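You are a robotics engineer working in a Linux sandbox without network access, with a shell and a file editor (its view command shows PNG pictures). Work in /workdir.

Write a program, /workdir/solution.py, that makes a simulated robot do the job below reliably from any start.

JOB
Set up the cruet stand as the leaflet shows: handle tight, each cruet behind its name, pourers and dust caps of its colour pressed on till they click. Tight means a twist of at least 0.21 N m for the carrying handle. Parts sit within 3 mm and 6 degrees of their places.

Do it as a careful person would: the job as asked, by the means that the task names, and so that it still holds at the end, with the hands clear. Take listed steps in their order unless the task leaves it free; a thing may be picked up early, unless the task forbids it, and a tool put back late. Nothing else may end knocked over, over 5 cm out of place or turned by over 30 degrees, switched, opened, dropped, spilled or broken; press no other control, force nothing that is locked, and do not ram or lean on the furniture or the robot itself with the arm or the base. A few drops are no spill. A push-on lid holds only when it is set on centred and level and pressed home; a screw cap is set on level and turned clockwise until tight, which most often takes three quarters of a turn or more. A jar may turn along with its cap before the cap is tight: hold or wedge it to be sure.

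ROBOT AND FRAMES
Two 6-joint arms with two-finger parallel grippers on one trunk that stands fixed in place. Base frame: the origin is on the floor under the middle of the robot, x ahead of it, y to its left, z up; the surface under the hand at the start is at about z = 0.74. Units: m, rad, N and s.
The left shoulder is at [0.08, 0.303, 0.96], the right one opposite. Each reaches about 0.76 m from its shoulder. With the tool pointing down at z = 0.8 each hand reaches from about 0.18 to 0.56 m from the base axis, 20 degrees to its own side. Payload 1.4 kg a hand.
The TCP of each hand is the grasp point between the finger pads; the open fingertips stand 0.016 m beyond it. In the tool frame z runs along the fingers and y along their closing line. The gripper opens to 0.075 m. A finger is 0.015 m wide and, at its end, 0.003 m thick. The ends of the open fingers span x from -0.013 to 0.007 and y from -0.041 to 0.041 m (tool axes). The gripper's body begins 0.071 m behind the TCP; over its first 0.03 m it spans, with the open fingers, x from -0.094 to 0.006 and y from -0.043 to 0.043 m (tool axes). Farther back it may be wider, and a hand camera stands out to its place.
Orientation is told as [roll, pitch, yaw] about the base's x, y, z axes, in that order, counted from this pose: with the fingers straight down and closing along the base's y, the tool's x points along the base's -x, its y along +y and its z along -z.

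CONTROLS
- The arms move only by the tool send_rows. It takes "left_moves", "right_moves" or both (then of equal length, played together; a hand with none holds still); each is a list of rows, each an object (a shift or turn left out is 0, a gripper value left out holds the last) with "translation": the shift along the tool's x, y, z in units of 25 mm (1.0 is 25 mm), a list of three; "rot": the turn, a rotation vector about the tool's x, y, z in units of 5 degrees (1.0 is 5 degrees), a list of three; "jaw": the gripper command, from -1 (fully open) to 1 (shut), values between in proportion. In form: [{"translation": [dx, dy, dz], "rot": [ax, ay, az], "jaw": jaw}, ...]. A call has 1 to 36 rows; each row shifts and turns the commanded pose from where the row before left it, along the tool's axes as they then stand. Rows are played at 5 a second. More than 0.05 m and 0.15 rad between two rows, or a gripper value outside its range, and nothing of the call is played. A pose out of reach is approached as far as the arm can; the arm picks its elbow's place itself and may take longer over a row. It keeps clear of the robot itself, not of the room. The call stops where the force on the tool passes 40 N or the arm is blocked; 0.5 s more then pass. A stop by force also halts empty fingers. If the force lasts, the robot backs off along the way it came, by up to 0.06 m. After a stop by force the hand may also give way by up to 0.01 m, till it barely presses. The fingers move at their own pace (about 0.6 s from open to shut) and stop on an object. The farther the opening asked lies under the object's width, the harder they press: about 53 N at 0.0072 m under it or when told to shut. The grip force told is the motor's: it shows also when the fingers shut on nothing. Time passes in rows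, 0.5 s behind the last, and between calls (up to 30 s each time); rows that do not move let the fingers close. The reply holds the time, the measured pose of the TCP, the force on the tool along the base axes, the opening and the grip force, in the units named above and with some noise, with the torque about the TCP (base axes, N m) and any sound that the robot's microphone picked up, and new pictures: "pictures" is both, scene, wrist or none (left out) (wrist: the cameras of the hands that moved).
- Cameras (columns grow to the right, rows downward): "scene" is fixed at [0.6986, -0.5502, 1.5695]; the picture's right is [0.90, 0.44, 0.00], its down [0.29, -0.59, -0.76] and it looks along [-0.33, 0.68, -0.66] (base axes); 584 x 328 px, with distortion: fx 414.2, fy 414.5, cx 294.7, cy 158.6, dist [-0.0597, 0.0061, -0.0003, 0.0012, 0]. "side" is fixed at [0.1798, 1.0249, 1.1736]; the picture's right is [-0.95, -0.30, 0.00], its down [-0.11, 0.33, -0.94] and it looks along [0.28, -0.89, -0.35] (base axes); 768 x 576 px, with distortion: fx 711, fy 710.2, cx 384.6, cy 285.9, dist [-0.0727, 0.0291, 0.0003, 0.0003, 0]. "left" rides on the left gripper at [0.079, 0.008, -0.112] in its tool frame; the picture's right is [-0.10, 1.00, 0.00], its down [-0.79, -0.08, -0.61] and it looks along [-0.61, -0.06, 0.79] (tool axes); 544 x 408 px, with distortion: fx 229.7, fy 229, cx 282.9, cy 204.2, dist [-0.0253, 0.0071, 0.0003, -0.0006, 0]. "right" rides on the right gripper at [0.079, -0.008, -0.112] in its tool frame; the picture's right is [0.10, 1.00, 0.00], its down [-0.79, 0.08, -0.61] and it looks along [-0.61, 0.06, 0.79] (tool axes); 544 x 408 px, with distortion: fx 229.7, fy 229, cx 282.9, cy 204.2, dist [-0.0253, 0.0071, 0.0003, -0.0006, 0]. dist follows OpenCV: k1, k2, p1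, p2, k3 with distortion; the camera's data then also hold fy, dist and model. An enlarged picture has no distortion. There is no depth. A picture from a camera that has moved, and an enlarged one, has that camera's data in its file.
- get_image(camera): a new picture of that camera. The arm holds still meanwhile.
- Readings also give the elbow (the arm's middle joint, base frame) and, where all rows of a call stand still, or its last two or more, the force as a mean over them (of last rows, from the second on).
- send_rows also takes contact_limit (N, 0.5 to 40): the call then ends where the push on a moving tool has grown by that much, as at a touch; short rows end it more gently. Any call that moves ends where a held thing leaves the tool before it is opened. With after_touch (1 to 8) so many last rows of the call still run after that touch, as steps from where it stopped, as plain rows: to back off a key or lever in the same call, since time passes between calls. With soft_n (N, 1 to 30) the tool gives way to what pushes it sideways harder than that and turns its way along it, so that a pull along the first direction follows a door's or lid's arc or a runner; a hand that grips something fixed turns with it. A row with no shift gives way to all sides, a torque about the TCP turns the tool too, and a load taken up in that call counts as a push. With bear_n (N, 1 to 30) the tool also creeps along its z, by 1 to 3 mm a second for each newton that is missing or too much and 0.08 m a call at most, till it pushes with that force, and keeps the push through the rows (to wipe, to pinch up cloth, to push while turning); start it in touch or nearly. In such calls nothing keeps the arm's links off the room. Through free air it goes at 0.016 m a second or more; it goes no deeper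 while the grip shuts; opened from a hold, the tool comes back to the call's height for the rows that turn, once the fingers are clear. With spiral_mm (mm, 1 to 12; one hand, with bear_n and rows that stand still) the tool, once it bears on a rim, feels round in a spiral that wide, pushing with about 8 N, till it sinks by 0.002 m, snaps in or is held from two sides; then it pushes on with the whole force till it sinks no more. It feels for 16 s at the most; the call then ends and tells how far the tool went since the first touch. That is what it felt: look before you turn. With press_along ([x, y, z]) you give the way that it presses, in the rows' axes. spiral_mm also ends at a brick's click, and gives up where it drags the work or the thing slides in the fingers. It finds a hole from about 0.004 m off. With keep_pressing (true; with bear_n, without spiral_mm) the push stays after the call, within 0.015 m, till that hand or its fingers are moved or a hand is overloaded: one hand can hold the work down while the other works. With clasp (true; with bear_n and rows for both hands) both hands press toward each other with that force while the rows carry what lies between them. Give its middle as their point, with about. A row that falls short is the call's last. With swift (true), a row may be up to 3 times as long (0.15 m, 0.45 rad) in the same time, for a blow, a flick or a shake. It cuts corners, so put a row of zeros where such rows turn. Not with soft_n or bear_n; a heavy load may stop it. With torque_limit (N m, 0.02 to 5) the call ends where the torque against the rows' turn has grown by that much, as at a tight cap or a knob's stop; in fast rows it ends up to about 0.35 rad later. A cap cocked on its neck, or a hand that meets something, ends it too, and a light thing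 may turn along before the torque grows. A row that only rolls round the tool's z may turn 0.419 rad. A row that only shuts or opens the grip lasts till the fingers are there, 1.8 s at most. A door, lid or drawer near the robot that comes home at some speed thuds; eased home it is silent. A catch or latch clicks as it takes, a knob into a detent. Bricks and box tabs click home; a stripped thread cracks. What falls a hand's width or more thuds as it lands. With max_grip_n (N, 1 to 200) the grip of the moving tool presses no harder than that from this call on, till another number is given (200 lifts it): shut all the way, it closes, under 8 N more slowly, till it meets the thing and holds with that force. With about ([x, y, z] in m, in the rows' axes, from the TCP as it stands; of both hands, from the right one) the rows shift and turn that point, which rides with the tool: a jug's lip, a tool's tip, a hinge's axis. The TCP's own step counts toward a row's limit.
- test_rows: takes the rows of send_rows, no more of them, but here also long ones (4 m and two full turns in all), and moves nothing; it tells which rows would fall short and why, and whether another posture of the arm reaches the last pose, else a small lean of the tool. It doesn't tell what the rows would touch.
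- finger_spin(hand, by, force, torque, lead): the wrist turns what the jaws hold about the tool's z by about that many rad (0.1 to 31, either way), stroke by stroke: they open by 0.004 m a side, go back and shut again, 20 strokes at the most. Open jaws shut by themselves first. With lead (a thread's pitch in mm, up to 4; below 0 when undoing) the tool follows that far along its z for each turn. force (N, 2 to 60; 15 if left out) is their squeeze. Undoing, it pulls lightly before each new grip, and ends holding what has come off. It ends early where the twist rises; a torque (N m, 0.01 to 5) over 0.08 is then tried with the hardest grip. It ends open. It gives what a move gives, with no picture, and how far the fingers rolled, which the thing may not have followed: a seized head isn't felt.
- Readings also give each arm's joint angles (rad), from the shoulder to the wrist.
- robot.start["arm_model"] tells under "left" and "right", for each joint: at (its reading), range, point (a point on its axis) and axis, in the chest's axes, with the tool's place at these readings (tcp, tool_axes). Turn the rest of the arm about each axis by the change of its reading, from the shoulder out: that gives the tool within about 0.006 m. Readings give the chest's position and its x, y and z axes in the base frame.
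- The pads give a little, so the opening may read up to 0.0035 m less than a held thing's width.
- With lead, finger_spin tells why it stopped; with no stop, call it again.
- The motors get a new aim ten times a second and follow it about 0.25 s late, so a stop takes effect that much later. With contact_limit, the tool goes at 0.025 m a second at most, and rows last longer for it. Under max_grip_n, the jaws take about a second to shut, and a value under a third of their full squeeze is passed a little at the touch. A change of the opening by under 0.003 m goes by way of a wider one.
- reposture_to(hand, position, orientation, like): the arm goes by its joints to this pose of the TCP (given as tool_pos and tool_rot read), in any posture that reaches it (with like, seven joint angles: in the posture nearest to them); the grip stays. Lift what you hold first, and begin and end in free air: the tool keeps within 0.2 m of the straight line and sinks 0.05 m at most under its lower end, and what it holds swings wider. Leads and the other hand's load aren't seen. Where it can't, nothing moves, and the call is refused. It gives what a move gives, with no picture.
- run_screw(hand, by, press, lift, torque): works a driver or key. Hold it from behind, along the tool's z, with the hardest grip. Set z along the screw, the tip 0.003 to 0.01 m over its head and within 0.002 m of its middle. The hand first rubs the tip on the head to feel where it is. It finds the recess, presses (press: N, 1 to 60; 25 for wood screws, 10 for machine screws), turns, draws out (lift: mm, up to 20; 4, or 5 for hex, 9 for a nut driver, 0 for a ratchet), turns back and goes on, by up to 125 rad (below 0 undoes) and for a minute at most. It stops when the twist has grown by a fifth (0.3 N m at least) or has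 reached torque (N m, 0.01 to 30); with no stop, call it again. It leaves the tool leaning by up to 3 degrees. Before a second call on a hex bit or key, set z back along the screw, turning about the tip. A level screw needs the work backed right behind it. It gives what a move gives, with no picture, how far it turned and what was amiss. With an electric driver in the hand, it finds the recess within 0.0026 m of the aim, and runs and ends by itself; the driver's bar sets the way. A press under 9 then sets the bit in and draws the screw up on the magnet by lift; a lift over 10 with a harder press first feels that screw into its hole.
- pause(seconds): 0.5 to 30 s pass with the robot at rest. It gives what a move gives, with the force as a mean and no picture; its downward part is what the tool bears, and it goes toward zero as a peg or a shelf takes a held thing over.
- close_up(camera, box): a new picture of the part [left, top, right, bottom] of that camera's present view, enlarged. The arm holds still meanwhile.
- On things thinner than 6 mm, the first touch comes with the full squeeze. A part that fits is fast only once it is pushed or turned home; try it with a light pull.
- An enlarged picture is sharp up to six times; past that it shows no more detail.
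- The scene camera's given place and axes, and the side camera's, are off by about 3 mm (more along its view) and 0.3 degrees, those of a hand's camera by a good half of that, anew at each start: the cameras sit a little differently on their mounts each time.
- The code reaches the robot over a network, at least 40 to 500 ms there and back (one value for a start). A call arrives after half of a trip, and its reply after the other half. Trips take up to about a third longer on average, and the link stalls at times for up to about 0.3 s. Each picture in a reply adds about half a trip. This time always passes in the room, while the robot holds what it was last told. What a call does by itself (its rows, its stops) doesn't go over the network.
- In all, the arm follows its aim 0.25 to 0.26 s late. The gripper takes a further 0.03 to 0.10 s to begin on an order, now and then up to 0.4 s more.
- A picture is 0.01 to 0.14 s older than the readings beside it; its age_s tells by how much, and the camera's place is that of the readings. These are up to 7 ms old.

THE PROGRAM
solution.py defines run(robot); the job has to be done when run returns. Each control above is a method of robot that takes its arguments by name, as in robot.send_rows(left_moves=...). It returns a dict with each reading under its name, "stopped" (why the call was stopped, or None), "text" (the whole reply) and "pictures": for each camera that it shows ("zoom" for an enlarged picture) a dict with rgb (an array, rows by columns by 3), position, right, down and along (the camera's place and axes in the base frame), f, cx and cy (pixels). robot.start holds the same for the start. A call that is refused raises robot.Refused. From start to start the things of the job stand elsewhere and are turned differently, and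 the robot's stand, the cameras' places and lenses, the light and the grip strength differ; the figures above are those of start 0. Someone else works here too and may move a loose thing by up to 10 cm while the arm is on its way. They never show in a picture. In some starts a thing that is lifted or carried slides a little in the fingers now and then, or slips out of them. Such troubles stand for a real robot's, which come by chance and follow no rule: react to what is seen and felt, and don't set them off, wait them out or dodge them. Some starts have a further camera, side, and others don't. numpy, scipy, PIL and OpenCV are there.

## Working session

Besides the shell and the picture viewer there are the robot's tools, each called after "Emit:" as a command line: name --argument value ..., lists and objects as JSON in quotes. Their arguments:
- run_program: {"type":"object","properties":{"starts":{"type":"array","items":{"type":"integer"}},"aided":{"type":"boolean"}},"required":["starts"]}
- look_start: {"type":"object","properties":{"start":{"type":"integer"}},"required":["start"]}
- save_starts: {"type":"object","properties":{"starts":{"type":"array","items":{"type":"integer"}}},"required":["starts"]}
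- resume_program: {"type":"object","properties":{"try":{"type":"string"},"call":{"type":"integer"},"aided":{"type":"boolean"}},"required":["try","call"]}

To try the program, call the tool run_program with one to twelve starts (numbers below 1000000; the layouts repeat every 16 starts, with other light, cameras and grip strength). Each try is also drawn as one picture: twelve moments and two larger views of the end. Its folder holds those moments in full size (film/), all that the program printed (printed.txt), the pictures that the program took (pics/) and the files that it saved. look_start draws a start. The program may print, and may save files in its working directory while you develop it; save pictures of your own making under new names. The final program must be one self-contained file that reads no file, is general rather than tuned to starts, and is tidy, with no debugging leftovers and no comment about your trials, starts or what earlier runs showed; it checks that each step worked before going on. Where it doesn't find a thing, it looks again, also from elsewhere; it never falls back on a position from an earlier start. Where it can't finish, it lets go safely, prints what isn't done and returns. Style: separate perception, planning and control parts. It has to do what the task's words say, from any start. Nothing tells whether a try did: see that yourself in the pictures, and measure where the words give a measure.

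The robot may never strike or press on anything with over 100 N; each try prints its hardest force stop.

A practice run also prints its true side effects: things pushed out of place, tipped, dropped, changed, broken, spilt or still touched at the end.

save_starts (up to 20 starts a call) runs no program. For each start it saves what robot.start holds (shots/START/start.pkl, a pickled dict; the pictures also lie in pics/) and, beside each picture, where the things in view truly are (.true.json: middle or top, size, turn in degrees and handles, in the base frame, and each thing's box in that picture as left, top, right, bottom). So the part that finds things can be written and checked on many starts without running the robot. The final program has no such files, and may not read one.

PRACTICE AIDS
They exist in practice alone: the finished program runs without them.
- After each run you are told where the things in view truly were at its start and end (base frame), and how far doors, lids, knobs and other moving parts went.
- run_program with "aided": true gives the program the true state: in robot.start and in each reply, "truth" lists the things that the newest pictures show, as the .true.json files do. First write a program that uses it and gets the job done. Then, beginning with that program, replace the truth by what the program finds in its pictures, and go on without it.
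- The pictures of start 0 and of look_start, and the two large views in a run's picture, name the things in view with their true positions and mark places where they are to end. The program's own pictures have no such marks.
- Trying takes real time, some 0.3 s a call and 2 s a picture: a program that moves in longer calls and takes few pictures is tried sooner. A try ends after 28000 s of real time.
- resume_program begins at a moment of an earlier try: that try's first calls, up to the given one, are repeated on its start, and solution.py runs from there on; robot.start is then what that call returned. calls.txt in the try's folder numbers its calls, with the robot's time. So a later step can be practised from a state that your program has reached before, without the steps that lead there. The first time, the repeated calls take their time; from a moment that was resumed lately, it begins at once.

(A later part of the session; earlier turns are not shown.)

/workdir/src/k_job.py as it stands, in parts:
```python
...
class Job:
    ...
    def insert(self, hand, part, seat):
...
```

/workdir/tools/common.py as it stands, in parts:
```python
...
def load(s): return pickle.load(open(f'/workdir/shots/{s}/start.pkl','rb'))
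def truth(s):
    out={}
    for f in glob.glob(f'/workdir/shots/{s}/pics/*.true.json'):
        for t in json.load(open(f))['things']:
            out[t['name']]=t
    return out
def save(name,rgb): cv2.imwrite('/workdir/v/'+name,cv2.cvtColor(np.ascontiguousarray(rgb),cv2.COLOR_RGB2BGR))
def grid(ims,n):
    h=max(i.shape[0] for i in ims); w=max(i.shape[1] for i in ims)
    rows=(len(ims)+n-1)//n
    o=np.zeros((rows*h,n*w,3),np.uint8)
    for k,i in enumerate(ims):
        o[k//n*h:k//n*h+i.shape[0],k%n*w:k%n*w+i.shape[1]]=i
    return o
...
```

```bash
cd /workdir && cat src/g_plan.py src/h_hand.py src/i_world.py
```

```text
# ======================================================================================
# Planning: free room, routes, grasps and viewpoints
# ======================================================================================

TRUNK = trunk_shape()
FAR = 0.03
GRIP_POINT = np.array([-1.5, 0, 10]) * MM
FINGER_ENDS = np.array([[6, 0, 16], [-8, 0, 16]]) * MM
MAX_OPENING, RELEASE_PLAY = 0.075, 0.012
HOVER, LEAD_IN = 0.045, 0.018


def distance_to(things, points, within=FAR):
    """Distance from the points to the nearest of the things (shape, pose); exact up to 'within'."""
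    flat = points.reshape(-1, 3)
    nearest = np.full(len(flat), within)
    for shape, pose in things:
        local = carry(inverse(pose), flat)
        near = np.nonzero(np.all((local > shape.low - within) & (local < shape.high + within), axis=1))[0]
        nearest[near] = np.minimum(nearest[near], shape.distance(local[near]))
    return nearest.reshape(points.shape[:-1])


def placed(parts):
    return [(part.shape, part.pose) for part in parts]


def sight(eyes, points, parts):
    """For each eye, the share of the points that no part hides."""
    shares = np.linspace(0.02, 0.8, 28)[:, None, None, None] ** 1.5
    blocked = distance_to(placed(parts), points + shares * (eyes[:, None] - points), MM) < 0
    return 1 - blocked.any(axis=0).mean(axis=1)


class Room:
    """The room that a hand has among the obstacles, with a given opening and with what it carries."""

    def __init__(self, hand, obstacles, opening, load=None):
        self.hand, self.things = hand, placed(obstacles) + [(TRUNK, np.eye(4))]
        self.spheres = gripper_spheres(round(opening / MM))
        if load is not None:
            skin = carry(load[1], load[0].skin)
            self.spheres = np.vstack([self.spheres, np.c_[skin, np.zeros(len(skin))]])
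        self.tips = self.spheres[:, 2] > -0.005

    def clearance(self, poses, support=None):
        """Least distance to anything at each tool pose, up to FAR; -1 out of reach.
        Given a support's height, the fingertips may come close to that level."""
        q = self.hand.angles_for(poses)
        result = np.full(len(poses), -1.0)
        reached = joint_margin(q) > 0.03
        poses, q = poses[reached], q[reached]
        azimuth, pitch = q[:, 0], q[:, 1:4].sum(axis=1) - np.pi
        level = np.c_[np.cos(azimuth), np.sin(azimuth), np.zeros(len(q))]
        ahead = level * np.cos(pitch)[:, None] - UP * np.sin(pitch)[:, None]
        above = level * np.sin(pitch)[:, None] + UP * np.cos(pitch)[:, None]
        wrist = poses[:, :3, 3] - poses[:, :3, :3] @ WRIST_TO_TCP
        links = np.stack([wrist + 0.065 * ahead, wrist - 0.03 * ahead, wrist + WRIST_DROP * above], axis=1)
        points = np.concatenate([self.spheres[:, :3] @ poses[:, :3, :3].transpose(0, 2, 1) + poses[:, None, :3, 3], links], axis=1)
        if support is not None:
            tips = np.nonzero(self.tips)[0]
            heights = points[:, tips, 2] - support
            points[:, tips, 2] += np.where((heights > 0.002) & (heights < 0.012), 0.012 - heights, 0)
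        radii = np.r_[self.spheres[:, 3], 0.042, 0.035, 0.048]
        gaps = np.minimum(distance_to(self.things, points, FAR + 0.02), points[..., 2] - TABLE_Z) - radii
        result[reached] = np.minimum(np.where(gaps + radii >= FAR + 0.02, FAR, gaps).min(axis=1), FAR)
        return result


def heading_of(hand, pose):
    """The azimuth of the tool, counted the way the wrist can turn."""
    reach = pose[:3, 3] - hand.root.position
    azimuth = np.arctan2(reach[1], reach[0])
    return azimuth + wrap(np.arctan2(-pose[0, 1], pose[1, 1]) - azimuth)


def blend(hand, start, end, shares):
    """Poses between two; a held thing that is upright at both stays upright."""
    headings = [heading_of(hand, pose) for pose in (start, end)]
    first, last = (rot_z(-heading) @ pose[:3, :3] for heading, pose in zip(headings, (start, end)))
    tip = vector_of(last @ first.T)
    return np.array([pose_of(start[:3, 3] + share * (end[:3, 3] - start[:3, 3]),
                             rot_z(np.interp(share, (0, 1), headings)) @ rot_of(share * tip) @ first) for share in shares])


def span(hand, start, end):
    """About how far the farthest part of the hand travels between two poses."""
    turn = abs(heading_of(hand, end) - heading_of(hand, start)) + abs(lean_of(end) - lean_of(start))
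    return norm(end[:3, 3] - start[:3, 3]) + 0.12 * turn


def straight(hand, start, end, step):
    count = int(np.ceil(span(hand, start, end) / step + 1e-6))
    return blend(hand, start, end, np.arange(1, count + 1) / count)


def plan_route(room, start, goal, rng):
    """Corner poses of a free way to the goal, or None. Near its ends it may be as tight as they are."""
    hand = room.hand
    ends = np.array([start, goal])
    tight = room.clearance(ends)
    if tight[1] == -1:
        return None

    def free(poses, margin):
        from_ends = norm(poses[:, None, :3, 3] - ends[:, :3, 3])
        needed = np.minimum(margin, (np.maximum(tight, -0.01) - 0.002 + 0.25 * from_ends).min(axis=1))
        return (room.clearance(poses) >= needed) | ((tight[0] == -1) & (from_ends[:, 0] < 0.03))

    for margin, samples in ((0.022, 0), (0.022, 120), (0.014, 200), (0.008, 250)):
        nodes = [raised(pose, height) for pose in ends for height in (0.03, 0.06, 0.11)]
        for pose in blend(hand, start, goal, rng.choice([0, 0.3, 0.5, 0.7, 1], samples)):
            position = rng.uniform(ends[:, :3, 3].min(axis=0) - 0.13, ends[:, :3, 3].max(axis=0) + 0.13)
            position[2] = TABLE_Z + rng.uniform(0.08, 0.30)
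            nodes.append(pose_of(position, rot_z(rng.normal(0, 0.3)) @ pose[:3, :3] @ rot_y(rng.normal(0, 0.12))))
        nodes = np.array(nodes)
        nodes = np.concatenate([ends, nodes[free(nodes, margin + 0.004)][:70]])
        headings = np.array([heading_of(hand, node) for node in nodes])
        costs = norm(nodes[:, None, :3, 3] - nodes[:, :3, 3]) + 0.05 * np.abs(headings[:, None] - headings) + 0.03
        checked = set()
        for _ in range(250):
            before = dijkstra(costs, directed=False, indices=1, return_predecessors=True)[1]
            way = [0]
            while before[way[-1]] >= 0:
                way.append(before[way[-1]])
            if len(way) == 1:
                break
            for a, b in set(zip(way, way[1:])) - checked:
                if not free(straight(hand, nodes[a], nodes[b], 0.012), margin).all():
                    costs[a, b] = costs[b, a] = 0
                    break
                checked.add((a, b))
            else:
                return nodes[way[1:]]
    return None


def grasp_on(kind, tilt):
    """The tool's pose in a part's frame: closing across it, with the fingertips down to its floor."""
    rotation = tool_rotation(0, tilt)
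    drop = -((FINGER_ENDS - GRIP_POINT) @ rotation[2]).min()
    return pose_of(UP * (kind.floor + drop) - rotation @ GRIP_POINT, rotation)


def spins_of(kind):
    return np.array([spin(angle) for angle in np.arange(0, 2 * np.pi - 1e-6, kind.symmetry or 10 * DEG)])


def backed_off(pose, distance):
    """The pose drawn away from what lies between the fingers: upward and back along them."""
    return shifted(pose, unit(UP - pose[:3, 2]) * distance)


def comfort(hand, poses, clearance, wanted=0.012):
    """A cost, 0 at best, for poses that are tight or near the joints' limits; inf where they won't do."""
    margin = joint_margin(hand.angles_for(poses))
    cost = 3 * np.maximum(1 - clearance / wanted, 0) ** 2 + 2 * np.maximum(1 - margin / 0.3, 0) ** 2
    return np.where(clearance > 0.002, cost, np.inf)


def sweep_costs(room, poses, moves, support=None):
    """The worst comfort of each pose over some moves from it."""
    costs = np.zeros(len(poses))
    for move in moves:
        open_ = np.nonzero(np.isfinite(costs))[0]
        if len(open_):
            moved = np.array([move(pose) for pose in poses[open_]])
            costs[open_] = np.maximum(costs[open_], comfort(room.hand, moved, room.clearance(moved, support)))
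    return costs


def approach_opening(kind):
    return min(kind.width + 0.018, MAX_OPENING)


def pick_costs(hand, part, grasp, others):
    """Tool poses from all sides for one grasp of a loose part, and their costs."""
    poses = part.pose @ spins_of(part.kind) @ grasp
    room = Room(hand, others, approach_opening(part.kind))
    moves = [lambda pose, d=d: backed_off(pose, d) for d in (0, 0.02, HOVER)]
    moves += [lambda pose: raised(pose, part.kind.lift)]
    costs = sweep_costs(room, poses, moves, max(part.position[2], TABLE_Z) if lean_of(part.pose) < 0.5 else TABLE_Z)
    eyes = np.array([backed_off(pose, HOVER) for pose in poses]) @ hand.camera.local[:, 3]
    marks = carry(part.pose @ grasp, np.array([[x, y, 0.006] for x in (-0.006, 0.006) for y in (-0.006, 0.006)]))
    return poses, costs + 0.7 * (1 - sight(eyes[:, :3], marks, others))


def place_costs(hand, part, grasp, seat, others):
    """Tool poses from all sides that put the part on its seat, and their costs."""
    poses = seat.pose @ spins_of(part.kind) @ grasp
    room = Room(hand, others, part.kind.width + RELEASE_PLAY)
    moves = [lambda pose, d=d: raised(pose, d) for d in (0, seat.depth / 2, seat.depth + LEAD_IN)]
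    moves += [lambda pose, d=d: backed_off(pose, d) for d in (0.02, HOVER)]
    costs = sweep_costs(room, poses, moves)
    eyes = poses @ hand.camera.local[:, 3] + np.r_[UP * seat.depth, 0]
    marks = seat.mouth + np.array([[x, y, 0] for x in (-0.01, 0.01) for y in (-0.01, 0.01)])
    return poses, costs + 0.7 * (1 - sight(eyes[:, :3], marks, [other for other in others if other is not seat.host]))


def best_stroke(costs):
    """Of the sides round the handle: where the best clockwise stroke starts, its angle and its cost."""
    best = (0, 0.0, np.inf)
    for first in np.nonzero(np.isfinite(costs))[0]:
        for steps in range(4, 19):
            stroke = costs[(first - np.arange(steps + 1)) % len(costs)]
            cost = stroke.max() / 2 + stroke.mean() / 2 + 8 / steps
            if cost < best[2]:
                best = (first, steps * 2 * np.pi / len(costs), cost)
    return best


def plan_transfer(hands, part, seat, others):
    """The hand, grasp and side that suit both taking the part and seating it; None if there is none."""
    best, least = None, np.inf
    for hand in hands:
        for tilt in np.arange(-0.15, 1.6, 0.15):
            grasp = grasp_on(part.kind, tilt)
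            poses, costs = pick_costs(hand, part, grasp, others)
            cost = costs.min() + 1.5 * (tilt - seat.best_tilt) ** 2
            if cost < least:
                placing = place_costs(hand, part, grasp, seat, others)[1]
                cost += best_stroke(placing)[2] if seat.screwed else placing.min()
            if cost < least:
                best, least = (hand, inverse(part.pose) @ poses[costs.argmin()]), cost
    return best


def plan_view(hand, part, things, opening, seen_from=(), lowest=TABLE_Z):
    """A tool pose near the present one that shows the part well, from a side not used yet; or None."""
    target, mount = carry(part.pose, part.shape.middle), hand.camera.local
    nearest = max(0.17, 2.3 * part.shape.radius)
    poses, costs = [], []
    for azimuth in np.arange(24) * np.pi / 12:
        for tilt in (0, 0.25, 0.5, 0.8):
            rotation = tool_rotation(azimuth, tilt)
            line = rotation @ mount[:3, :3] @ unit(np.array([0, -0.38, 1]))
            for distance in nearest * np.array([1, 1.2, 1.45, 1.8, 2.3, 3, 4]):
                poses.append(pose_of(target - line * distance - rotation @ mount[:3, 3], rotation))
                known = sum(np.exp(-(norm(line - unit(target - eye)) / 0.35) ** 2) for eye in seen_from)
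                costs.append(1.5 * np.log(distance) + span(hand, hand.tool.pose, poses[-1]) + 2 * known)
    poses = np.array(poses)
    costs = np.array(costs) + comfort(hand, poses, Room(hand, things, opening).clearance(poses) - 0.012, 0.018)
    usable = np.isfinite(costs) & (poses[:, 2, 3] > lowest)
    if not usable.any():
        return None
    poses, marks = poses[usable], carry(part.pose, part.shape.skin[::max(1, len(part.shape.skin) // 12)])
    hidden = 1 - sight((poses @ mount[:, 3])[:, :3], marks + UP * 0.002, [thing for thing in things if thing is not part])
    return poses[np.argmin(costs[usable] + 3 * hidden)]


# ======================================================================================
# Control: one arm. Its joints are springs with friction, so each aim is the wanted angle
# plus a lead for the friction plus the twist that gives the wanted force.
# ======================================================================================

STIFFNESS = np.array([80, 80, 80, 10, 10, 10.0])
FRICTION_LEAD = np.array([3.5, 11, 6, 5, 3, 4]) * 1e-3
LEAST_STEP = np.array([0.6, 0.4, 0.6, 2, 2, 3]) * 1e-3


class Setback(Exception):
    """A step went wrong in a way that another try may put right."""


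class Hand:
    def __init__(self, robot, belief, name):
        self.robot, self.name = robot, name
        self.root_as_read = pose_of((0.06, 0.3 if name == 'left' else -0.3, 0.96))
        self.root = Frame(belief, None, self.root_as_read, spread(10, (0.4, 0.4, 0.01)))
        as_read = self.pose_in(robot.start)
        self.joints = Joints(belief, self.root, arm_angles(inverse(self.root_as_read) @ as_read))
        self.tool = Frame(belief, self.joints, np.eye(4), spread((1, 1, 2.5), 0.05))
        self.lens = View(robot.start['pictures'][name])
        self.mount_as_read = inverse(as_read) @ self.lens.pose
        self.camera = Frame(belief, self.tool, self.mount_as_read, spread(1.7, 0.2))
        self.aim, self.bias, self.friction = self.joints.reading, np.zeros(6), FRICTION_LEAD
        self.heading, self.load, self.sounds = np.zeros(6), None, ''
        self.take_in(robot.start)

    def pose_in(self, reply):
        rotation = Rotation.from_euler('xyz', reply[self.name + '_tool_rot']).as_matrix() @ TOOL_DOWN
        return pose_of(reply[self.name + '_tool_pos'], rotation)

    def read(self, as_read):
        self.joints.read(arm_angles(inverse(self.root_as_read) @ as_read))

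    def take_in(self, reply):
        self.read(self.pose_in(reply))
        self.opening = reply[self.name + '_gripper_width']
        self.tool.shape = gripper_shape(round(self.opening / MM, 1))

    def angles_for(self, poses):
        """What the joints read when the tool truly stands at these poses."""
        return arm_angles(inverse(self.root.pose) @ poses @ inverse(self.tool.local)) - self.joints.offset

    def jacobian(self, q, point):
        axes = np.kron(np.eye(2), self.root.pose[:3, :3])
        return axes @ arm_jacobian(q + self.joints.offset, carry(inverse(self.root.pose), point))

    def send(self, aims, jaw=None):
        rows = []
        for aim in np.clip(aims, JOINT_LOW - 0.1 * (np.arange(6) < 3), JOINT_HIGH):
            change = aim - self.aim
            step = step_between(arm_chain(self.aim)[0], arm_chain(aim)[0])
            count = int(max(norm(step[:3]) / 0.042, norm(step[3:]) / 0.13)) + 1
            for _ in range(count):
                step = inverse(arm_chain(self.aim)[0]) @ arm_chain(self.aim + change / count)[0]
                rows.append({'translation': (step[:3, 3] / 0.025).tolist(), 'rot': (vector_of(step[:3, :3]) / (5 * DEG)).tolist()})
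                self.aim = self.aim + change / count
        if jaw is not None:
            rows = rows or [{}]
            rows[0]['jaw'] = float(np.clip(1 - 2 * jaw / MAX_OPENING, -1, 1))
        for first in range(0, len(rows), 36):
            self.reply = self.robot.send_rows(**{self.name + '_moves': rows[first:first + 36]})
            self.take_in(self.reply)
            self.sounds += str(self.reply.get('sound', ''))
            if self.reply['stopped']:
                self.aim = self.joints.reading
                raise Setback('the %s arm was stopped: %s' % (self.name, self.reply['stopped']))

    def drive(self, path, pushes=None, at=None, jaw=None):
        """Moves the joints along a path; pushes are the forces and torques to exert at a point meanwhile."""
        aims, before = [], self.joints.reading
        wrenches = np.zeros((len(path), 6)) if pushes is None else np.broadcast_to(pushes, (len(path), 6))
        for q, wrench in zip(path, wrenches):
            self.heading = np.clip(self.heading + (q - before) / LEAST_STEP, -1, 1)
            torque = self.jacobian(q, self.tool.position if at is None else at).T @ wrench
            if self.load is not None:
                tcp = (self.root.pose @ arm_chain(q + self.joints.offset)[0])[:3, 3]
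                torque = torque + self.jacobian(q, tcp)[2] * self.load.kind.weight
            aims.append(q + self.bias + self.heading * self.friction + torque / STIFFNESS)
            before = q
        self.send(aims, jaw)
        miss = path[-1] - self.joints.reading
        if pushes is None:
            learnt = np.clip(miss, -0.012, 0.012)
            self.bias = np.clip(self.bias + 0.5 * learnt, -0.05, 0.05)
            self.friction = np.clip(self.friction + 0.15 * self.heading * learnt, 0.4 * FRICTION_LEAD, 2 * FRICTION_LEAD)
        return miss

    def move(self, target, step=0.03, **options):
        return self.drive(self.angles_for(straight(self, self.tool.pose, target, step)), **options)

    def grip(self, opening):
        self.send([], opening)

    def error(self, target, point):
        """Shift of a point (tool frame) and turn that would bring the tool to the target."""
        return np.r_[carry(target, point) - carry(self.tool.pose, point), step_between(self.tool.pose, target)[3:]]

    def nudge(self, target, point, wrist=True, rows=1, **options):
        """A small move toward the target; the wrist, whose joints jerk most, can be left at rest."""
        q, error = self.joints.reading, self.error(target, point)
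        count = 6 if wrist else 3
        change = np.linalg.solve(self.jacobian(q, carry(self.tool.pose, point))[:count, :count], error[:count])
        if not wrist:
            self.heading[3:] = 0
        self.drive(q + np.outer(np.arange(1, rows + 1) / rows, np.pad(change, (0, 6 - count))), **options)

    def settle(self, target, point, sideways, height, turn=1.0 * DEG, tries=8):
        """Brings a point of the tool within these bounds of its place; tells whether it got there."""
        for tried in range(tries + 1):
            error = self.error(target, point)
            turned = norm(error[3:]) > turn
            if norm(error[:2]) < sideways and abs(error[2]) < height and not turned:
                return True
            if tried < tries:
                self.nudge(target, point, wrist=turned, rows=1 + int(norm(error[:3]) / 0.008))
        return False

    def picture(self, points=None, margin=8):
        """A view from the hand's camera, enlarged round the points if there are any."""
        if points is None:
            picture = self.robot.get_image(camera=self.name)['pictures'][self.name]
        else:
            self.lens.pose = self.camera.pose
            pixels = self.lens.project(points)
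            low = np.clip(pixels.min(axis=0) - margin, 0, self.lens.size - 60)
            high = np.clip(pixels.max(axis=0) + margin, low + 60, self.lens.size)
            picture = self.robot.close_up(camera=self.name, box=[int(v) for v in (*low, *high)])['pictures']['zoom']
        view = View(picture, self.lens.cast)
        self.read(view.pose @ inverse(self.mount_as_read))
        view.pose = self.camera.pose
        return view


# ======================================================================================
# Perception: what is known of the table
# ======================================================================================

ORDER = ['guard', 'handle', 'green cruet', 'red cruet', 'green pourer', 'red pourer', 'green cap', 'red cap']
HANDLE_SEAT, CAP_SEAT = 83, 28


class Part(Frame):
    def __init__(self, belief, name, pose, covariance):
        self.name, self.kind = name, KINDS[name]
        super().__init__(belief, None, pose, covariance, self.kind.shape)


class Seat:
    """A part's place on its host (mm); depth: the way down from where the two first meet."""

    def __init__(self, host, x, z, depth, best_tilt, screwed=False, clicks=False):
        self.host, self.local, self.depth = host, pose_of(np.array([x, 0, z]) * MM), depth * MM
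        self.best_tilt, self.screwed, self.clicks = best_tilt, screwed, clicks
        self.tip = UP * -PLUG_LENGTH * MM if 'cruet' in host.name else np.zeros(3)

    @property
    def pose(self):
        return self.host.pose @ self.local

    @property
    def mouth(self):
        return carry(self.pose, self.tip + UP * self.depth)


class World:
    def __init__(self, robot):
        self.robot, self.belief, self.parts = robot, Belief(), {}
        self.hands = [Hand(robot, self.belief, name) for name in ('left', 'right')]
        self.rng = np.random.default_rng(0)

    def put(self, name, pose, covariance=spread((4, 4, 0.1), (0.1, 0.1, 3))):
        if name in self.parts:
            self.parts[name].attach(None, pose, covariance)
        else:
            self.parts[name] = Part(self.belief, name, pose, covariance)
        return self.parts[name]

    def others(self, *parts):
        return [other for other in self.parts.values() if other not in parts]

    def seat_of(self, name):
        base, (colour, *_, sort) = self.parts['base'], name.split() * 2
        if sort == 'guard':
            return Seat(base, 0, POST_SHOULDER, STUD_TOP - POST_SHOULDER, 0.2)
        if sort == 'handle':
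            return Seat(base, 0, HANDLE_SEAT, STUD_TOP - HANDLE_SEAT, 0.1, screwed=True)
        if sort == 'cruet':
            x = -WELL_X if colour == 'green' else WELL_X
            return Seat(base, x, WELL_FLOOR, POST_SHOULDER + GUARD_HEIGHT - WELL_FLOOR, 0.4)
        if sort == 'pourer':
            return Seat(self.parts[colour + ' cruet'], 0, CRUET_HEIGHT, PLUG_LENGTH, 0.3, clicks=True)
        return Seat(self.parts[colour + ' pourer'], 0, CAP_SEAT, SPOUT_TOP - CAP_SEAT, 0.3, clicks=True)

    def fit(self, view, camera, bodies, least=0.4):
        """Fits the bodies in a view, leaving out those that don't fit; gives each one's quality."""
        scenery = [*self.parts.values(), *(hand.tool for hand in self.hands if hand.camera is camera)]
        qualities = dict.fromkeys(bodies, 0.0)
        while bodies:
            saved = self.belief.save()
            found = fit_view(self.belief, view, camera, bodies, scenery)
            qualities.update(found)
            if min(found.values(), default=1) >= least:
                break
            self.belief.restore(saved)
            bodies = [body for body in found if found[body] > min(found.values())]
        return qualities

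    def look(self, hand, bodies, points=None):
        if points is None:
            points = np.vstack([carry(body.pose, body.shape.skin) for body in bodies[:1]])
        doubt = np.sqrt(np.trace(self.belief.doubt(bodies[0], hand.camera, points.mean(axis=0))))
        view = hand.picture(points, 6 + 1.5 * doubt * hand.lens.f / norm(points.mean(axis=0) - hand.camera.position))
        return self.fit(view, hand.camera, bodies)
```

```bash
cd /workdir && cat src/k_job.py src/dev.py src/exp4.py build.sh tools/planoff.py tools/common.py; cat runs/007_start2/dbg.txt; cat runs/007_start6/dbg.txt
```

```text
# ======================================================================================
# The job, step by step
# ======================================================================================

class Job:
    def __init__(self, world):
        self.world = world

    def travel(self, hand, goal):
        load = None if hand.load is None else (hand.load.shape, hand.load.local)
        room = Room(hand, self.world.others(hand.load), hand.opening, load)
        route = plan_route(room, hand.tool.pose, goal, self.world.rng)
        if route is None:
            raise Setback('no free way for the %s hand' % hand.name)
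        for corner in route:
            hand.move(corner)

    def park(self, hand):
        goal = pose_of((0.25, np.sign(hand.root.position[1]) * 0.38, 0.98), tool_rotation(0, 0))
        if norm(hand.tool.position - goal[:3, 3]) > 0.04:
            self.travel(hand, goal)

    def take_turn(self, hand):
        for other in self.world.hands:
            if other is not hand:
                self.park(other)

    def calibrate(self, hand):
        world, base, eyes = self.world, self.world.parts['base'], []
        tips = carry(hand.tool.pose, np.array([[0, y, z] for y in (-0.05, 0.05) for z in (-0.03, 0.02)]))
        world.look(hand, [hand.tool], tips)
        for _ in range(3):
            self.travel(hand, plan_view(hand, base, world.others(), hand.opening, eyes, lowest=0.94))
            world.look(hand, [base])
            eyes.append(hand.camera.position)

    def pick(self, hand, part, grasp):
        world, kind = self.world, part.kind
        self.take_turn(hand)
        hand.grip(approach_opening(kind))
        self.travel(hand, backed_off(part.pose @ grasp, HOVER))
        for distance in (0.015, 0.0):
            part.loosen(spread((2, 2, 0.1), (0.1, 0.1, 1)))
            if world.look(hand, [part])[part] < 0.4:
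                raise Setback('the %s is not where it was' % part.name)
            hand.move(backed_off(part.pose @ grasp, distance + 0.002), 0.01)
            hand.settle(backed_off(part.pose @ grasp, distance), GRIP_POINT, 1.5 * MM, 1.2 * MM, 1.5 * DEG, tries=4)
        in_hand = inverse(hand.tool.pose) @ part.pose
        hand.grip(0)
        if abs(hand.opening - kind.width + 0.0015) > 0.003:
            raise Setback('the fingers did not close on the %s' % part.name)
        in_hand[1, 3] = 0
        hand.load = part
        part.attach(hand.tool, in_hand, spread((1.5, 0.7, 1.5), (1, 2.5, 1)))
        hand.move(raised(hand.tool.pose, kind.lift), 0.005)
        if world.look(hand, [part])[part] < 0.4:
            raise Setback('the %s is not in the hand' % part.name)

    def align(self, hand, part, seat, side, height):
        """The tool's pose that holds the part at a height over its seat."""
        return raised(seat.pose @ side, height) @ inverse(part.local)

    def watch(self, hand, part, seat):
        part.loosen(spread(0.3, 0.3))
        ring = np.array([[x, y, z] for x in (-1, 1) for y in (-1, 1) for z in (-1, 1)]) * 0.016
        points = np.vstack([carry(part.pose, part.shape.skin), seat.mouth + ring])
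        bodies = [part, seat.host] + [self.world.parts[name] for name in ('base', 'guard') if self.world.parts[name] not in (part, seat.host)
                                      and (name == 'base' or self.world.parts[name].parent is not None)]
        return self.world.look(hand, bodies, points)

    def insert(self, hand, part, seat):
        others = self.world.others(part)
        poses, costs = place_costs(hand, part, inverse(part.local), seat, others)
        first, stroke, cost = best_stroke(costs) if seat.screwed else (costs.argmin(), 0, costs.min())
        if not np.isfinite(cost):
            raise Setback('no room to seat the %s' % part.name)
        side, tip = spins_of(part.kind)[first], lambda: carry(part.local, seat.tip)
        target = lambda height: self.align(hand, part, seat, side, height)
        height = lambda: part.position[2] - seat.pose[2, 3]
        self.travel(hand, target(seat.depth + LEAD_IN))
        self.watch(hand, part, seat)
        for attempt in range(5):
            hand.settle(target(seat.depth + 0.008), tip(), 1.5 * MM, 2 * MM, tries=3)
            self.watch(hand, part, seat)
            hand.settle(target(seat.depth + 0.003), tip(), 0.7 * MM, 1.5 * MM)
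            dbg('before', hand.error(target(seat.depth), tip()) * 1000)
            hand.nudge(target(seat.depth - 0.004), tip(), wrist=False, rows=3, pushes=np.zeros(6))
            dbg('entered', hand.error(target(seat.depth), tip()) * 1000)
            hand.move(target(seat.depth - 0.01), 0.003, pushes=np.zeros(6))
            dbg('deeper', hand.error(target(seat.depth), tip()) * 1000, hand.reply[hand.name + '_force'])
            self.watch(hand, part, seat)
            dbg('seen', hand.error(target(seat.depth), tip()) * 1000)
            if height() < seat.depth - 0.004:
                break
        hand.move(target(-0.004), 0.004, pushes=np.zeros(6))
        dbg('down', hand.error(target(0), tip()) * 1000, hand.reply[hand.name + '_force'])
        self.watch(hand, part, seat)
        dbg('seen', hand.error(target(0), tip()) * 1000)
        if part.name == 'guard':
            for radius in (1, 2, 3):
                if height() > 0.003:
                    q = hand.angles_for(target(height() - 0.003))
                    hand.drive([q] * 13, [[radius * np.cos(a), radius * np.sin(a), -2, 0, 0, 0] for a in np.arange(12) * np.pi / 4] + [np.zeros(6)], part.position)
                    hand.move(target(-0.004), 0.004, pushes=np.zeros(6))
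                    dbg('wiggled', hand.error(target(0), tip()) * 1000)
        if seat.clicks:
            for force in (3, 6, 10, 14, 19, 25):
                q = hand.angles_for(target(height()))
                hand.drive([q] * 3, [0, 0, -force, 0, 0, 0], part.position)
                dbg('press', force, hand.error(target(0), tip()) * 1000, hand.reply[hand.name + '_force'], hand.sounds)
                if 'click' in hand.reply['text']:
                    break
            hand.drive([hand.joints.reading] * 3, np.zeros(6))
            self.watch(hand, part, seat)
            dbg('seen', hand.error(target(0), tip()) * 1000)
        if seat.screwed:
            self.screw(hand, part, seat, side, stroke)
        self.release(hand, part, seat)

    def screw(self, hand, part, seat, side, stroke):
        base = seat.host
        start = seat.pose @ side
        for turn in range(8):
            for angle in np.linspace(0, stroke, 5)[1:]:
                height = part.position[2] - seat.pose[2, 3]
                poses = [raised(start @ spin(-a), height) @ inverse(part.local) for a in np.linspace(angle - stroke / 4, angle, 7)[1:]]
                miss = hand.drive(hand.angles_for(np.array(poses)), [0, 0, -3, 0, 0, 0], part.position)
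                torque = np.linalg.solve(hand.jacobian(hand.joints.reading, part.position).T, miss * STIFFNESS)
                dbg('turn', turn, angle / DEG, 'h', height / MM, 'miss', miss * 1000, 'wrench', torque, hand.reply[hand.name + '_moment'], hand.sounds, RB.truth['marble base']['yaw'])
                if torque[5] < -0.25:
                    hand.drive([hand.joints.reading] * 2, np.zeros(6))
                    return
            hand.drive([hand.joints.reading] * 2, np.zeros(6))
            base.loosen(spread((0.5, 0.5, 0), (0, 0, 2)))
            self.watch(hand, part, seat)
            dbg('seen', step_between(seat.pose, part.pose) * 1000)
            held = part.local
            hand.grip(part.kind.width + RELEASE_PLAY)
            height = part.position[2] - seat.pose[2, 3]
            hand.move(raised(start, height) @ inverse(held), 0.02)
            hand.settle(raised(start, height) @ inverse(held), GRIP_POINT, 1.2 * MM, 1.5 * MM, tries=4)
            part.attach(hand.tool, inverse(hand.tool.pose) @ raised(start, height), spread(1, 1))
            hand.grip(0)

    def release(self, hand, part, seat):
        part.attach(seat.host, inverse(seat.host.pose) @ part.pose, spread(1.5, 1.5))
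        hand.load = None
        hand.grip(min(part.kind.width + RELEASE_PLAY, MAX_OPENING))
        hand.move(backed_off(hand.tool.pose, HOVER), 0.008)
        self.watch(hand, part, seat)
        dbg('released', part.name, step_between(seat.local, part.local) * 1000)

    def mount(self, name):
        world = self.world
        part, seat = world.parts[name], world.seat_of(name)
        hand, grasp = plan_transfer(world.hands, part, seat, world.others(part))
        dbg('=====', name, hand.name, 'tilt', np.pi - lean_of(grasp))
        self.pick(hand, part, grasp)
        self.insert(hand, part, seat)


# ---------------------------------------------------------------- development harness
import pickle, time, os, sys, traceback
np.set_printoptions(precision=2,suppress=True,linewidth=220)
class Rec:
    def __init__(s,robot): s.r=robot; s.log=[('start',{},robot.start)]; s.last=robot.start; s.Refused=robot.Refused; s.start=robot.start; s.truth={}; s.note(robot.start)
    def note(s,r):
        for t in r.get('truth') or []: s.truth[t['name']]=t
    def __getattr__(s,n):
        def f(**k):
            r=getattr(s.r,n)(**k); s.log.append((n,k,r)); s.note(r)
            if 'left_tool_pos' in r: s.last=r
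            return r
        return f
    def dump(s): pickle.dump(s.log,open('log.pkl','wb'))
DBG=None
def dbg(*a):
    if DBG: print(f'[{len(RB.log)-1}]',*a,file=DBG,flush=True)
def harness(main):
    def run(robot):
        global DBG,RB
        RB=Rec(robot); DBG=open('dbg.txt','w'); os.makedirs('fit',exist_ok=True)
        try: main(RB)
        finally: RB.dump()
    return run
def overlay(view,sets):
    im=view.rgb.astype(np.uint8).copy()
    for e in sets:
        for p,m,s in zip(e.outline.pixels,e.misfit,e.score):
            cv2.circle(im,(int(p[0]*16),int(p[1]*16)),14,(0,255,255) if abs(m)<1.5 and s>.1 else (255,0,255),-1,cv2.LINE_AA,4)
    return im
def save_fit(view,tag=''):
    if DBG: cv2.imwrite(f'fit/{len(RB.log)-1:04d}{tag}.jpg',overlay(view,getattr(view,'edge_sets',[]))[:,:,::-1])
TRUE_NAMES={'base':'marble base','rack':'peg block','leaflet':'leaflet','guard':'walnut guard','handle':'carrying handle','green cruet':'oil cruet','red cruet':'vinegar cruet','green pourer':'green pourer','red pourer':'red pourer','green cap':'green dust cap','red cap':'red dust cap'}
def truth_pose(T,n):
    t=T.get(TRUE_NAMES[n])
    if t is None: return None
    x,y,z=t['centre']; R=rot_z(t['yaw']*DEG)
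    if n=='base': return pose_of([x,y,.74],R)@pose_of([0,.0091,0])
    if n=='leaflet': return pose_of([x,y,.74],R)@pose_of([0,-.0965,0])
    return pose_of([x,y,z-KINDS[n].shape.middle[2]],R)
def spy():
    fit0=World.fit
    def fit(self,view,camera,bodies,*a,**k):
        pre=[inverse(camera.pose)@b.pose for b in bodies]; c0=camera.pose
        q=fit0(self,view,camera,bodies,*a,**k)
        nm=lambda b:getattr(b,'name','fingers')
        dbg('   fit',' '.join(f'{nm(b)} {q[b]:.2f} {c0[:3,:3]@step_between(p,inverse(camera.pose)@b.pose)[:3]*1000}' for b,p in zip(bodies,pre)))
        save_fit(view)
        META[len(RB.log)-1]=dict(camera=camera.pose,bodies=[nm(b) for b in bodies],poses={n:p.pose for n,p in self.parts.items()},tools={h.name:(h.tool.pose,h.opening) for h in self.hands},q=[q[b] for b in bodies])
        pickle.dump(META,open('meta.pkl','wb'))
        return q
    World.fit=fit
META={}
def main(rb):
    spy(); W=World(rb); J=Job(W); T=dict(rb.truth)
    for n in KINDS:
        p=truth_pose(T,n)
        if p is not None: W.put(n,p)
    W.put('base',W.parts['base'].pose,spread((.4,.4,.01),(.01,.01,.4)))
    for h in W.hands: J.take_turn(h); J.calibrate(h)
    for n in ORDER:
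        for k in range(2):
            try: J.mount(n); break
            except Setback as e:
                dbg('SETBACK',e,rb.truth[TRUE_NAMES[n]],T[TRUE_NAMES[n]])
                if any(h.load for h in W.hands): return
                rb.get_image(camera='scene'); W.put(n,truth_pose(rb.truth,n))
        else: return
        dbg('truth',rb.truth[TRUE_NAMES[n]],rb.truth['marble base']); rb.dump()
    for h in W.hands: J.park(h)
run=harness(main)
#!/bin/bash
# build.sh EXP : development build ; build.sh final : the clean program
cd /workdir
if [ "$1" = final ]; then cat src/0_head.py src/[a-z]_*.py > solution.py; else cat src/[a-z]_*.py src/dev.py src/$1.py > solution.py; fi
python -m py_compile solution.py
from common import *
import time,sys
for f in ('a_geometry','b_arm','c_shapes','d_parts','e_view','f_belief','g_plan','h_hand','i_world','dev'): exec(open(f'/workdir/src/{f}.py').read())
from types import SimpleNamespace as NS
for s in map(int,sys.argv[1:]) if len(sys.argv)>1 else range(16):
    st=load(s); T=truth(s); W=World(NS(start=st)); t0=time.time()
    for n in KINDS:
        p=truth_pose(T,n)
        if p is not None: W.put(n,p)
    print('start',s,[n for n in KINDS if n not in W.parts])
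    for n in ORDER:
        part=W.parts[n]; seat=W.seat_of(n); oth=W.others(part); r=plan_transfer(W.hands,part,seat,oth)
        if r is None: print('   ',n,'NONE')
        else:
            h,g=r; P=part.pose@g; pc=pick_costs(h,part,g,oth)[1]; poses,c=place_costs(h,part,g,seat,oth); k=c.argmin(); ex=''
            if seat.screwed: k,a,_=best_stroke(c); ex=f'stroke {a/DEG:.0f}'
            route=plan_route(Room(h,oth,part.kind.width,(part.shape,inverse(g))),raised(P,part.kind.lift),raised(poses[k],seat.depth+LEAD_IN),W.rng)
            print(f'    {n:13s}{h.name:6s} tilt {np.pi-lean_of(g):.2f} pick az {heading_of(h,P)/DEG:4.0f} c {pc.min():.2f} | place az {heading_of(h,poses[k])/DEG:4.0f} c {c[k]:.2f} route',None if route is None else len(route),ex)
        part.attach(seat.host,seat.local,spread(1,1))
    print('    ',round(time.time()-t0,1),'s')
import pickle, json, glob, numpy as np, cv2
def load(s): return pickle.load(open(f'/workdir/shots/{s}/start.pkl','rb'))
def truth(s):
    out={}
    for f in glob.glob(f'/workdir/shots/{s}/pics/*.true.json'):
        for t in json.load(open(f))['things']:
            out[t['name']]=t
    return out
def save(name,rgb): cv2.imwrite('/workdir/v/'+name,cv2.cvtColor(np.ascontiguousarray(rgb),cv2.COLOR_RGB2BGR))
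def grid(ims,n):
    h=max(i.shape[0] for i in ims); w=max(i.shape[1] for i in ims)
    rows=(len(ims)+n-1)//n
    o=np.zeros((rows*h,n*w,3),np.uint8)
    for k,i in enumerate(ims):
        o[k//n*h:k//n*h+i.shape[0],k%n*w:k%n*w+i.shape[1]]=i
    return o
def log(run): return pickle.load(open(f'/workdir/runs/{run}/log.pkl','rb'))
[2]    fit fingers 0.89 [ 0.97  0.66 -2.82]
[4]    fit base 0.98 [-4.81 18.78 -3.37]
[6]    fit base 0.98 [-3.14 -2.14  0.52]
[8]    fit base 0.98 [-2.87 -0.19 -3.29]
[10]    fit fingers 0.97 [-1.58 -1.19  1.84]
[12]    fit base 0.97 [ 1.57 -1.78  2.64]
[14]    fit base 0.98 [-2.28 -2.63 -3.27]
[16]    fit base 0.97 [ 0.69 -0.29 -0.68]
[2]    fit fingers 0.90 [ 3.2  -1.19 -2.05]
[4]    fit base 0.97 [ -6.72 -14.29  -0.72]
[6]    fit base 0.97 [ 1.62 -0.76  0.29]
[8]    fit base 0.96 [-1.36 -0.72  0.06]
[10]    fit fingers 0.96 [-0.5   2.21  0.64]
[12]    fit base 0.99 [ 2.74 -1.02  0.82]
[14]    fit base 0.98 [-1.93  1.58  0.95]
[16]    fit base 0.97 [-1.27  0.82 -0.52]
[16] ===== guard left tilt 0.0
```

```bash
cd /workdir && sed -i 's/for aim in np.clip(aims, JOINT_LOW/for aim in np.clip(np.reshape(aims, (-1, 6)), JOINT_LOW/' src/h_hand.py && cd tools && python planoff.py 2>&1 | grep -E "start|NONE|None|guard|handle" ; ls ../shots/2/pics ../runs/007_start2 ../runs/007_start2/fit
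```

```text
start 0 ['rack', 'leaflet']
    guard        left   tilt 0.30 pick az   58 c 0.02 | place az  -35 c 0.00 route 3 
    handle       left   tilt 0.45 pick az  -54 c 0.00 | place az   85 c 0.01 route 2 stroke 120
start 1 ['rack', 'leaflet']
    guard        left   tilt 0.15 pick az   12 c 0.02 | place az   47 c 0.00 route 3 
    handle       right  tilt 0.75 pick az  -65 c 0.00 | place az   97 c 0.24 route 2 stroke 80
start 2 []
    guard NONE
    handle       right  tilt 0.60 pick az  -63 c 0.00 | place az  100 c 0.00 route 3 stroke 110
start 3 []
    guard        left   tilt 0.30 pick az -105 c 0.02 | place az  -96 c 0.00 route 3 
    handle       right  tilt 0.75 pick az  -71 c 0.00 | place az   94 c 0.01 route 2 stroke 110
start 4 []
    guard        right  tilt 0.15 pick az   65 c 0.03 | place az  -11 c 0.00 route 3 
    handle       right  tilt 0.30 pick az  -89 c 0.00 | place az  119 c 0.09 route 3 stroke 120
start 5 ['leaflet']
    guard        left   tilt 0.30 pick az  -66 c 0.02 | place az  -89 c 0.00 route 2 
    handle       right  tilt 0.30 pick az  -10 c 0.00 | place az   91 c 0.04 route 2 stroke 120
start 6 []
    guard        left   tilt 0.00 pick az  -86 c 0.03 | place az  -84 c 0.00 route 2 
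    handle       left   tilt 0.75 pick az  -88 c 0.00 | place az   36 c 0.00 route 3 stroke 130
start 7 []
    guard        left   tilt 0.15 pick az  -81 c 0.02 | place az  -18 c 0.00 route 3 
    handle       left   tilt 0.75 pick az  -55 c 0.00 | place az   32 c 0.00 route 2 stroke 130
start 8 []
    guard        left   tilt 0.15 pick az  -69 c 0.05 | place az  -82 c 0.00 route 2 
    handle       left   tilt 0.45 pick az  -51 c 0.01 | place az   28 c 0.05 route 2 stroke 140
start 9 []
    guard        left   tilt 0.15 pick az -100 c 0.02 | place az  -60 c 0.00 route 2 
    handle       right  tilt 0.60 pick az  -65 c 0.00 | place az   90 c 0.00 route 3 stroke 90
start 10 ['rack', 'leaflet']
    guard        left   tilt 0.15 pick az  -89 c 0.02 | place az  -49 c 0.00 route 2 
    handle       right  tilt 0.60 pick az  -69 c 0.00 | place az   91 c 0.03 route 2 stroke 100
start 11 []
    guard        left   tilt 0.15 pick az  -67 c 0.02 | place az  -89 c 0.00 route 3 
    handle       right  tilt 0.60 pick az  -76 c 0.00 | place az   91 c 0.07 route 2 stroke 100
start 12 ['rack', 'leaflet']
    guard        left   tilt 0.30 pick az  -89 c 0.02 | place az  -78 c 0.00 route 3 
    handle       left   tilt 0.90 pick az  -69 c 0.00 | place az   42 c 0.00 route 2 stroke 130
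start 13 ['rack', 'leaflet']
    guard        left   tilt 0.15 pick az  -92 c 0.07 | place az  -88 c 0.00 route 3 
    handle       left   tilt 0.90 pick az  -68 c 0.00 | place az   42 c 0.00 route 3 stroke 130
start 14 ['rack']
    guard        left   tilt 0.60 pick az -135 c 0.02 | place az  -88 c 0.00 route 2 
    handle       left   tilt 0.75 pick az  -62 c 0.01 | place az   22 c 0.00 route 2 stroke 100
start 15 ['leaflet']
    guard        left   tilt 0.30 pick az  -91 c 0.02 | place az  -21 c 0.00 route 3 
    handle       right  tilt 0.75 pick az  -60 c 0.00 | place az   79 c 0.05 route 3 stroke 80
../runs/007_start2:
calls.txt
dbg.txt
film
film.png
fit
log.pkl
meta.pkl
pics
printed.txt
solution.py

../runs/007_start2/fit:
0002.jpg
0004.jpg
0006.jpg
0008.jpg
0010.jpg
0012.jpg
0014.jpg
0016.jpg

../shots/2/pics:
000_left.json
000_left.png
000_left.true.json
000_right.json
000_right.png
000_right.true.json
000_scene.json
000_scene.png
000_scene.true.json
000_side.json
000_side.png
000_side.true.json
```

```bash
cd /workdir && python - <<'E'
import sys; sys.path.insert(0,'tools')
from common import *
st=load(2); ims=[st['pictures'][k]['rgb'] for k in ('left','side')]
ims[0]=cv2.resize(ims[0],None,fx=1.5,fy=1.5)
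save('a.png',grid(ims,2))
for k,t in truth(2).items(): print(k,t['centre'],t['yaw'])
E
```

```text
marble base [0.4, 0.064, 0.787] -90.0
walnut guard [0.28, 0.22, 0.746] -173.0
oil cruet [0.478, 0.227, 0.804] -35.0
vinegar cruet [0.288, 0.3, 0.804] 173.0
carrying handle [0.451, -0.207, 0.806] -93.0
green pourer [0.455, -0.147, 0.783] -93.0
green dust cap [0.306, 0.008, 0.751] -60.0
red pourer [0.458, -0.089, 0.783] -93.0
red dust cap [0.303, -0.106, 0.751] -87.0
peg block [0.454, -0.149, 0.754] -93.0
leaflet [0.642, 0.117, 0.873] -93.0
```

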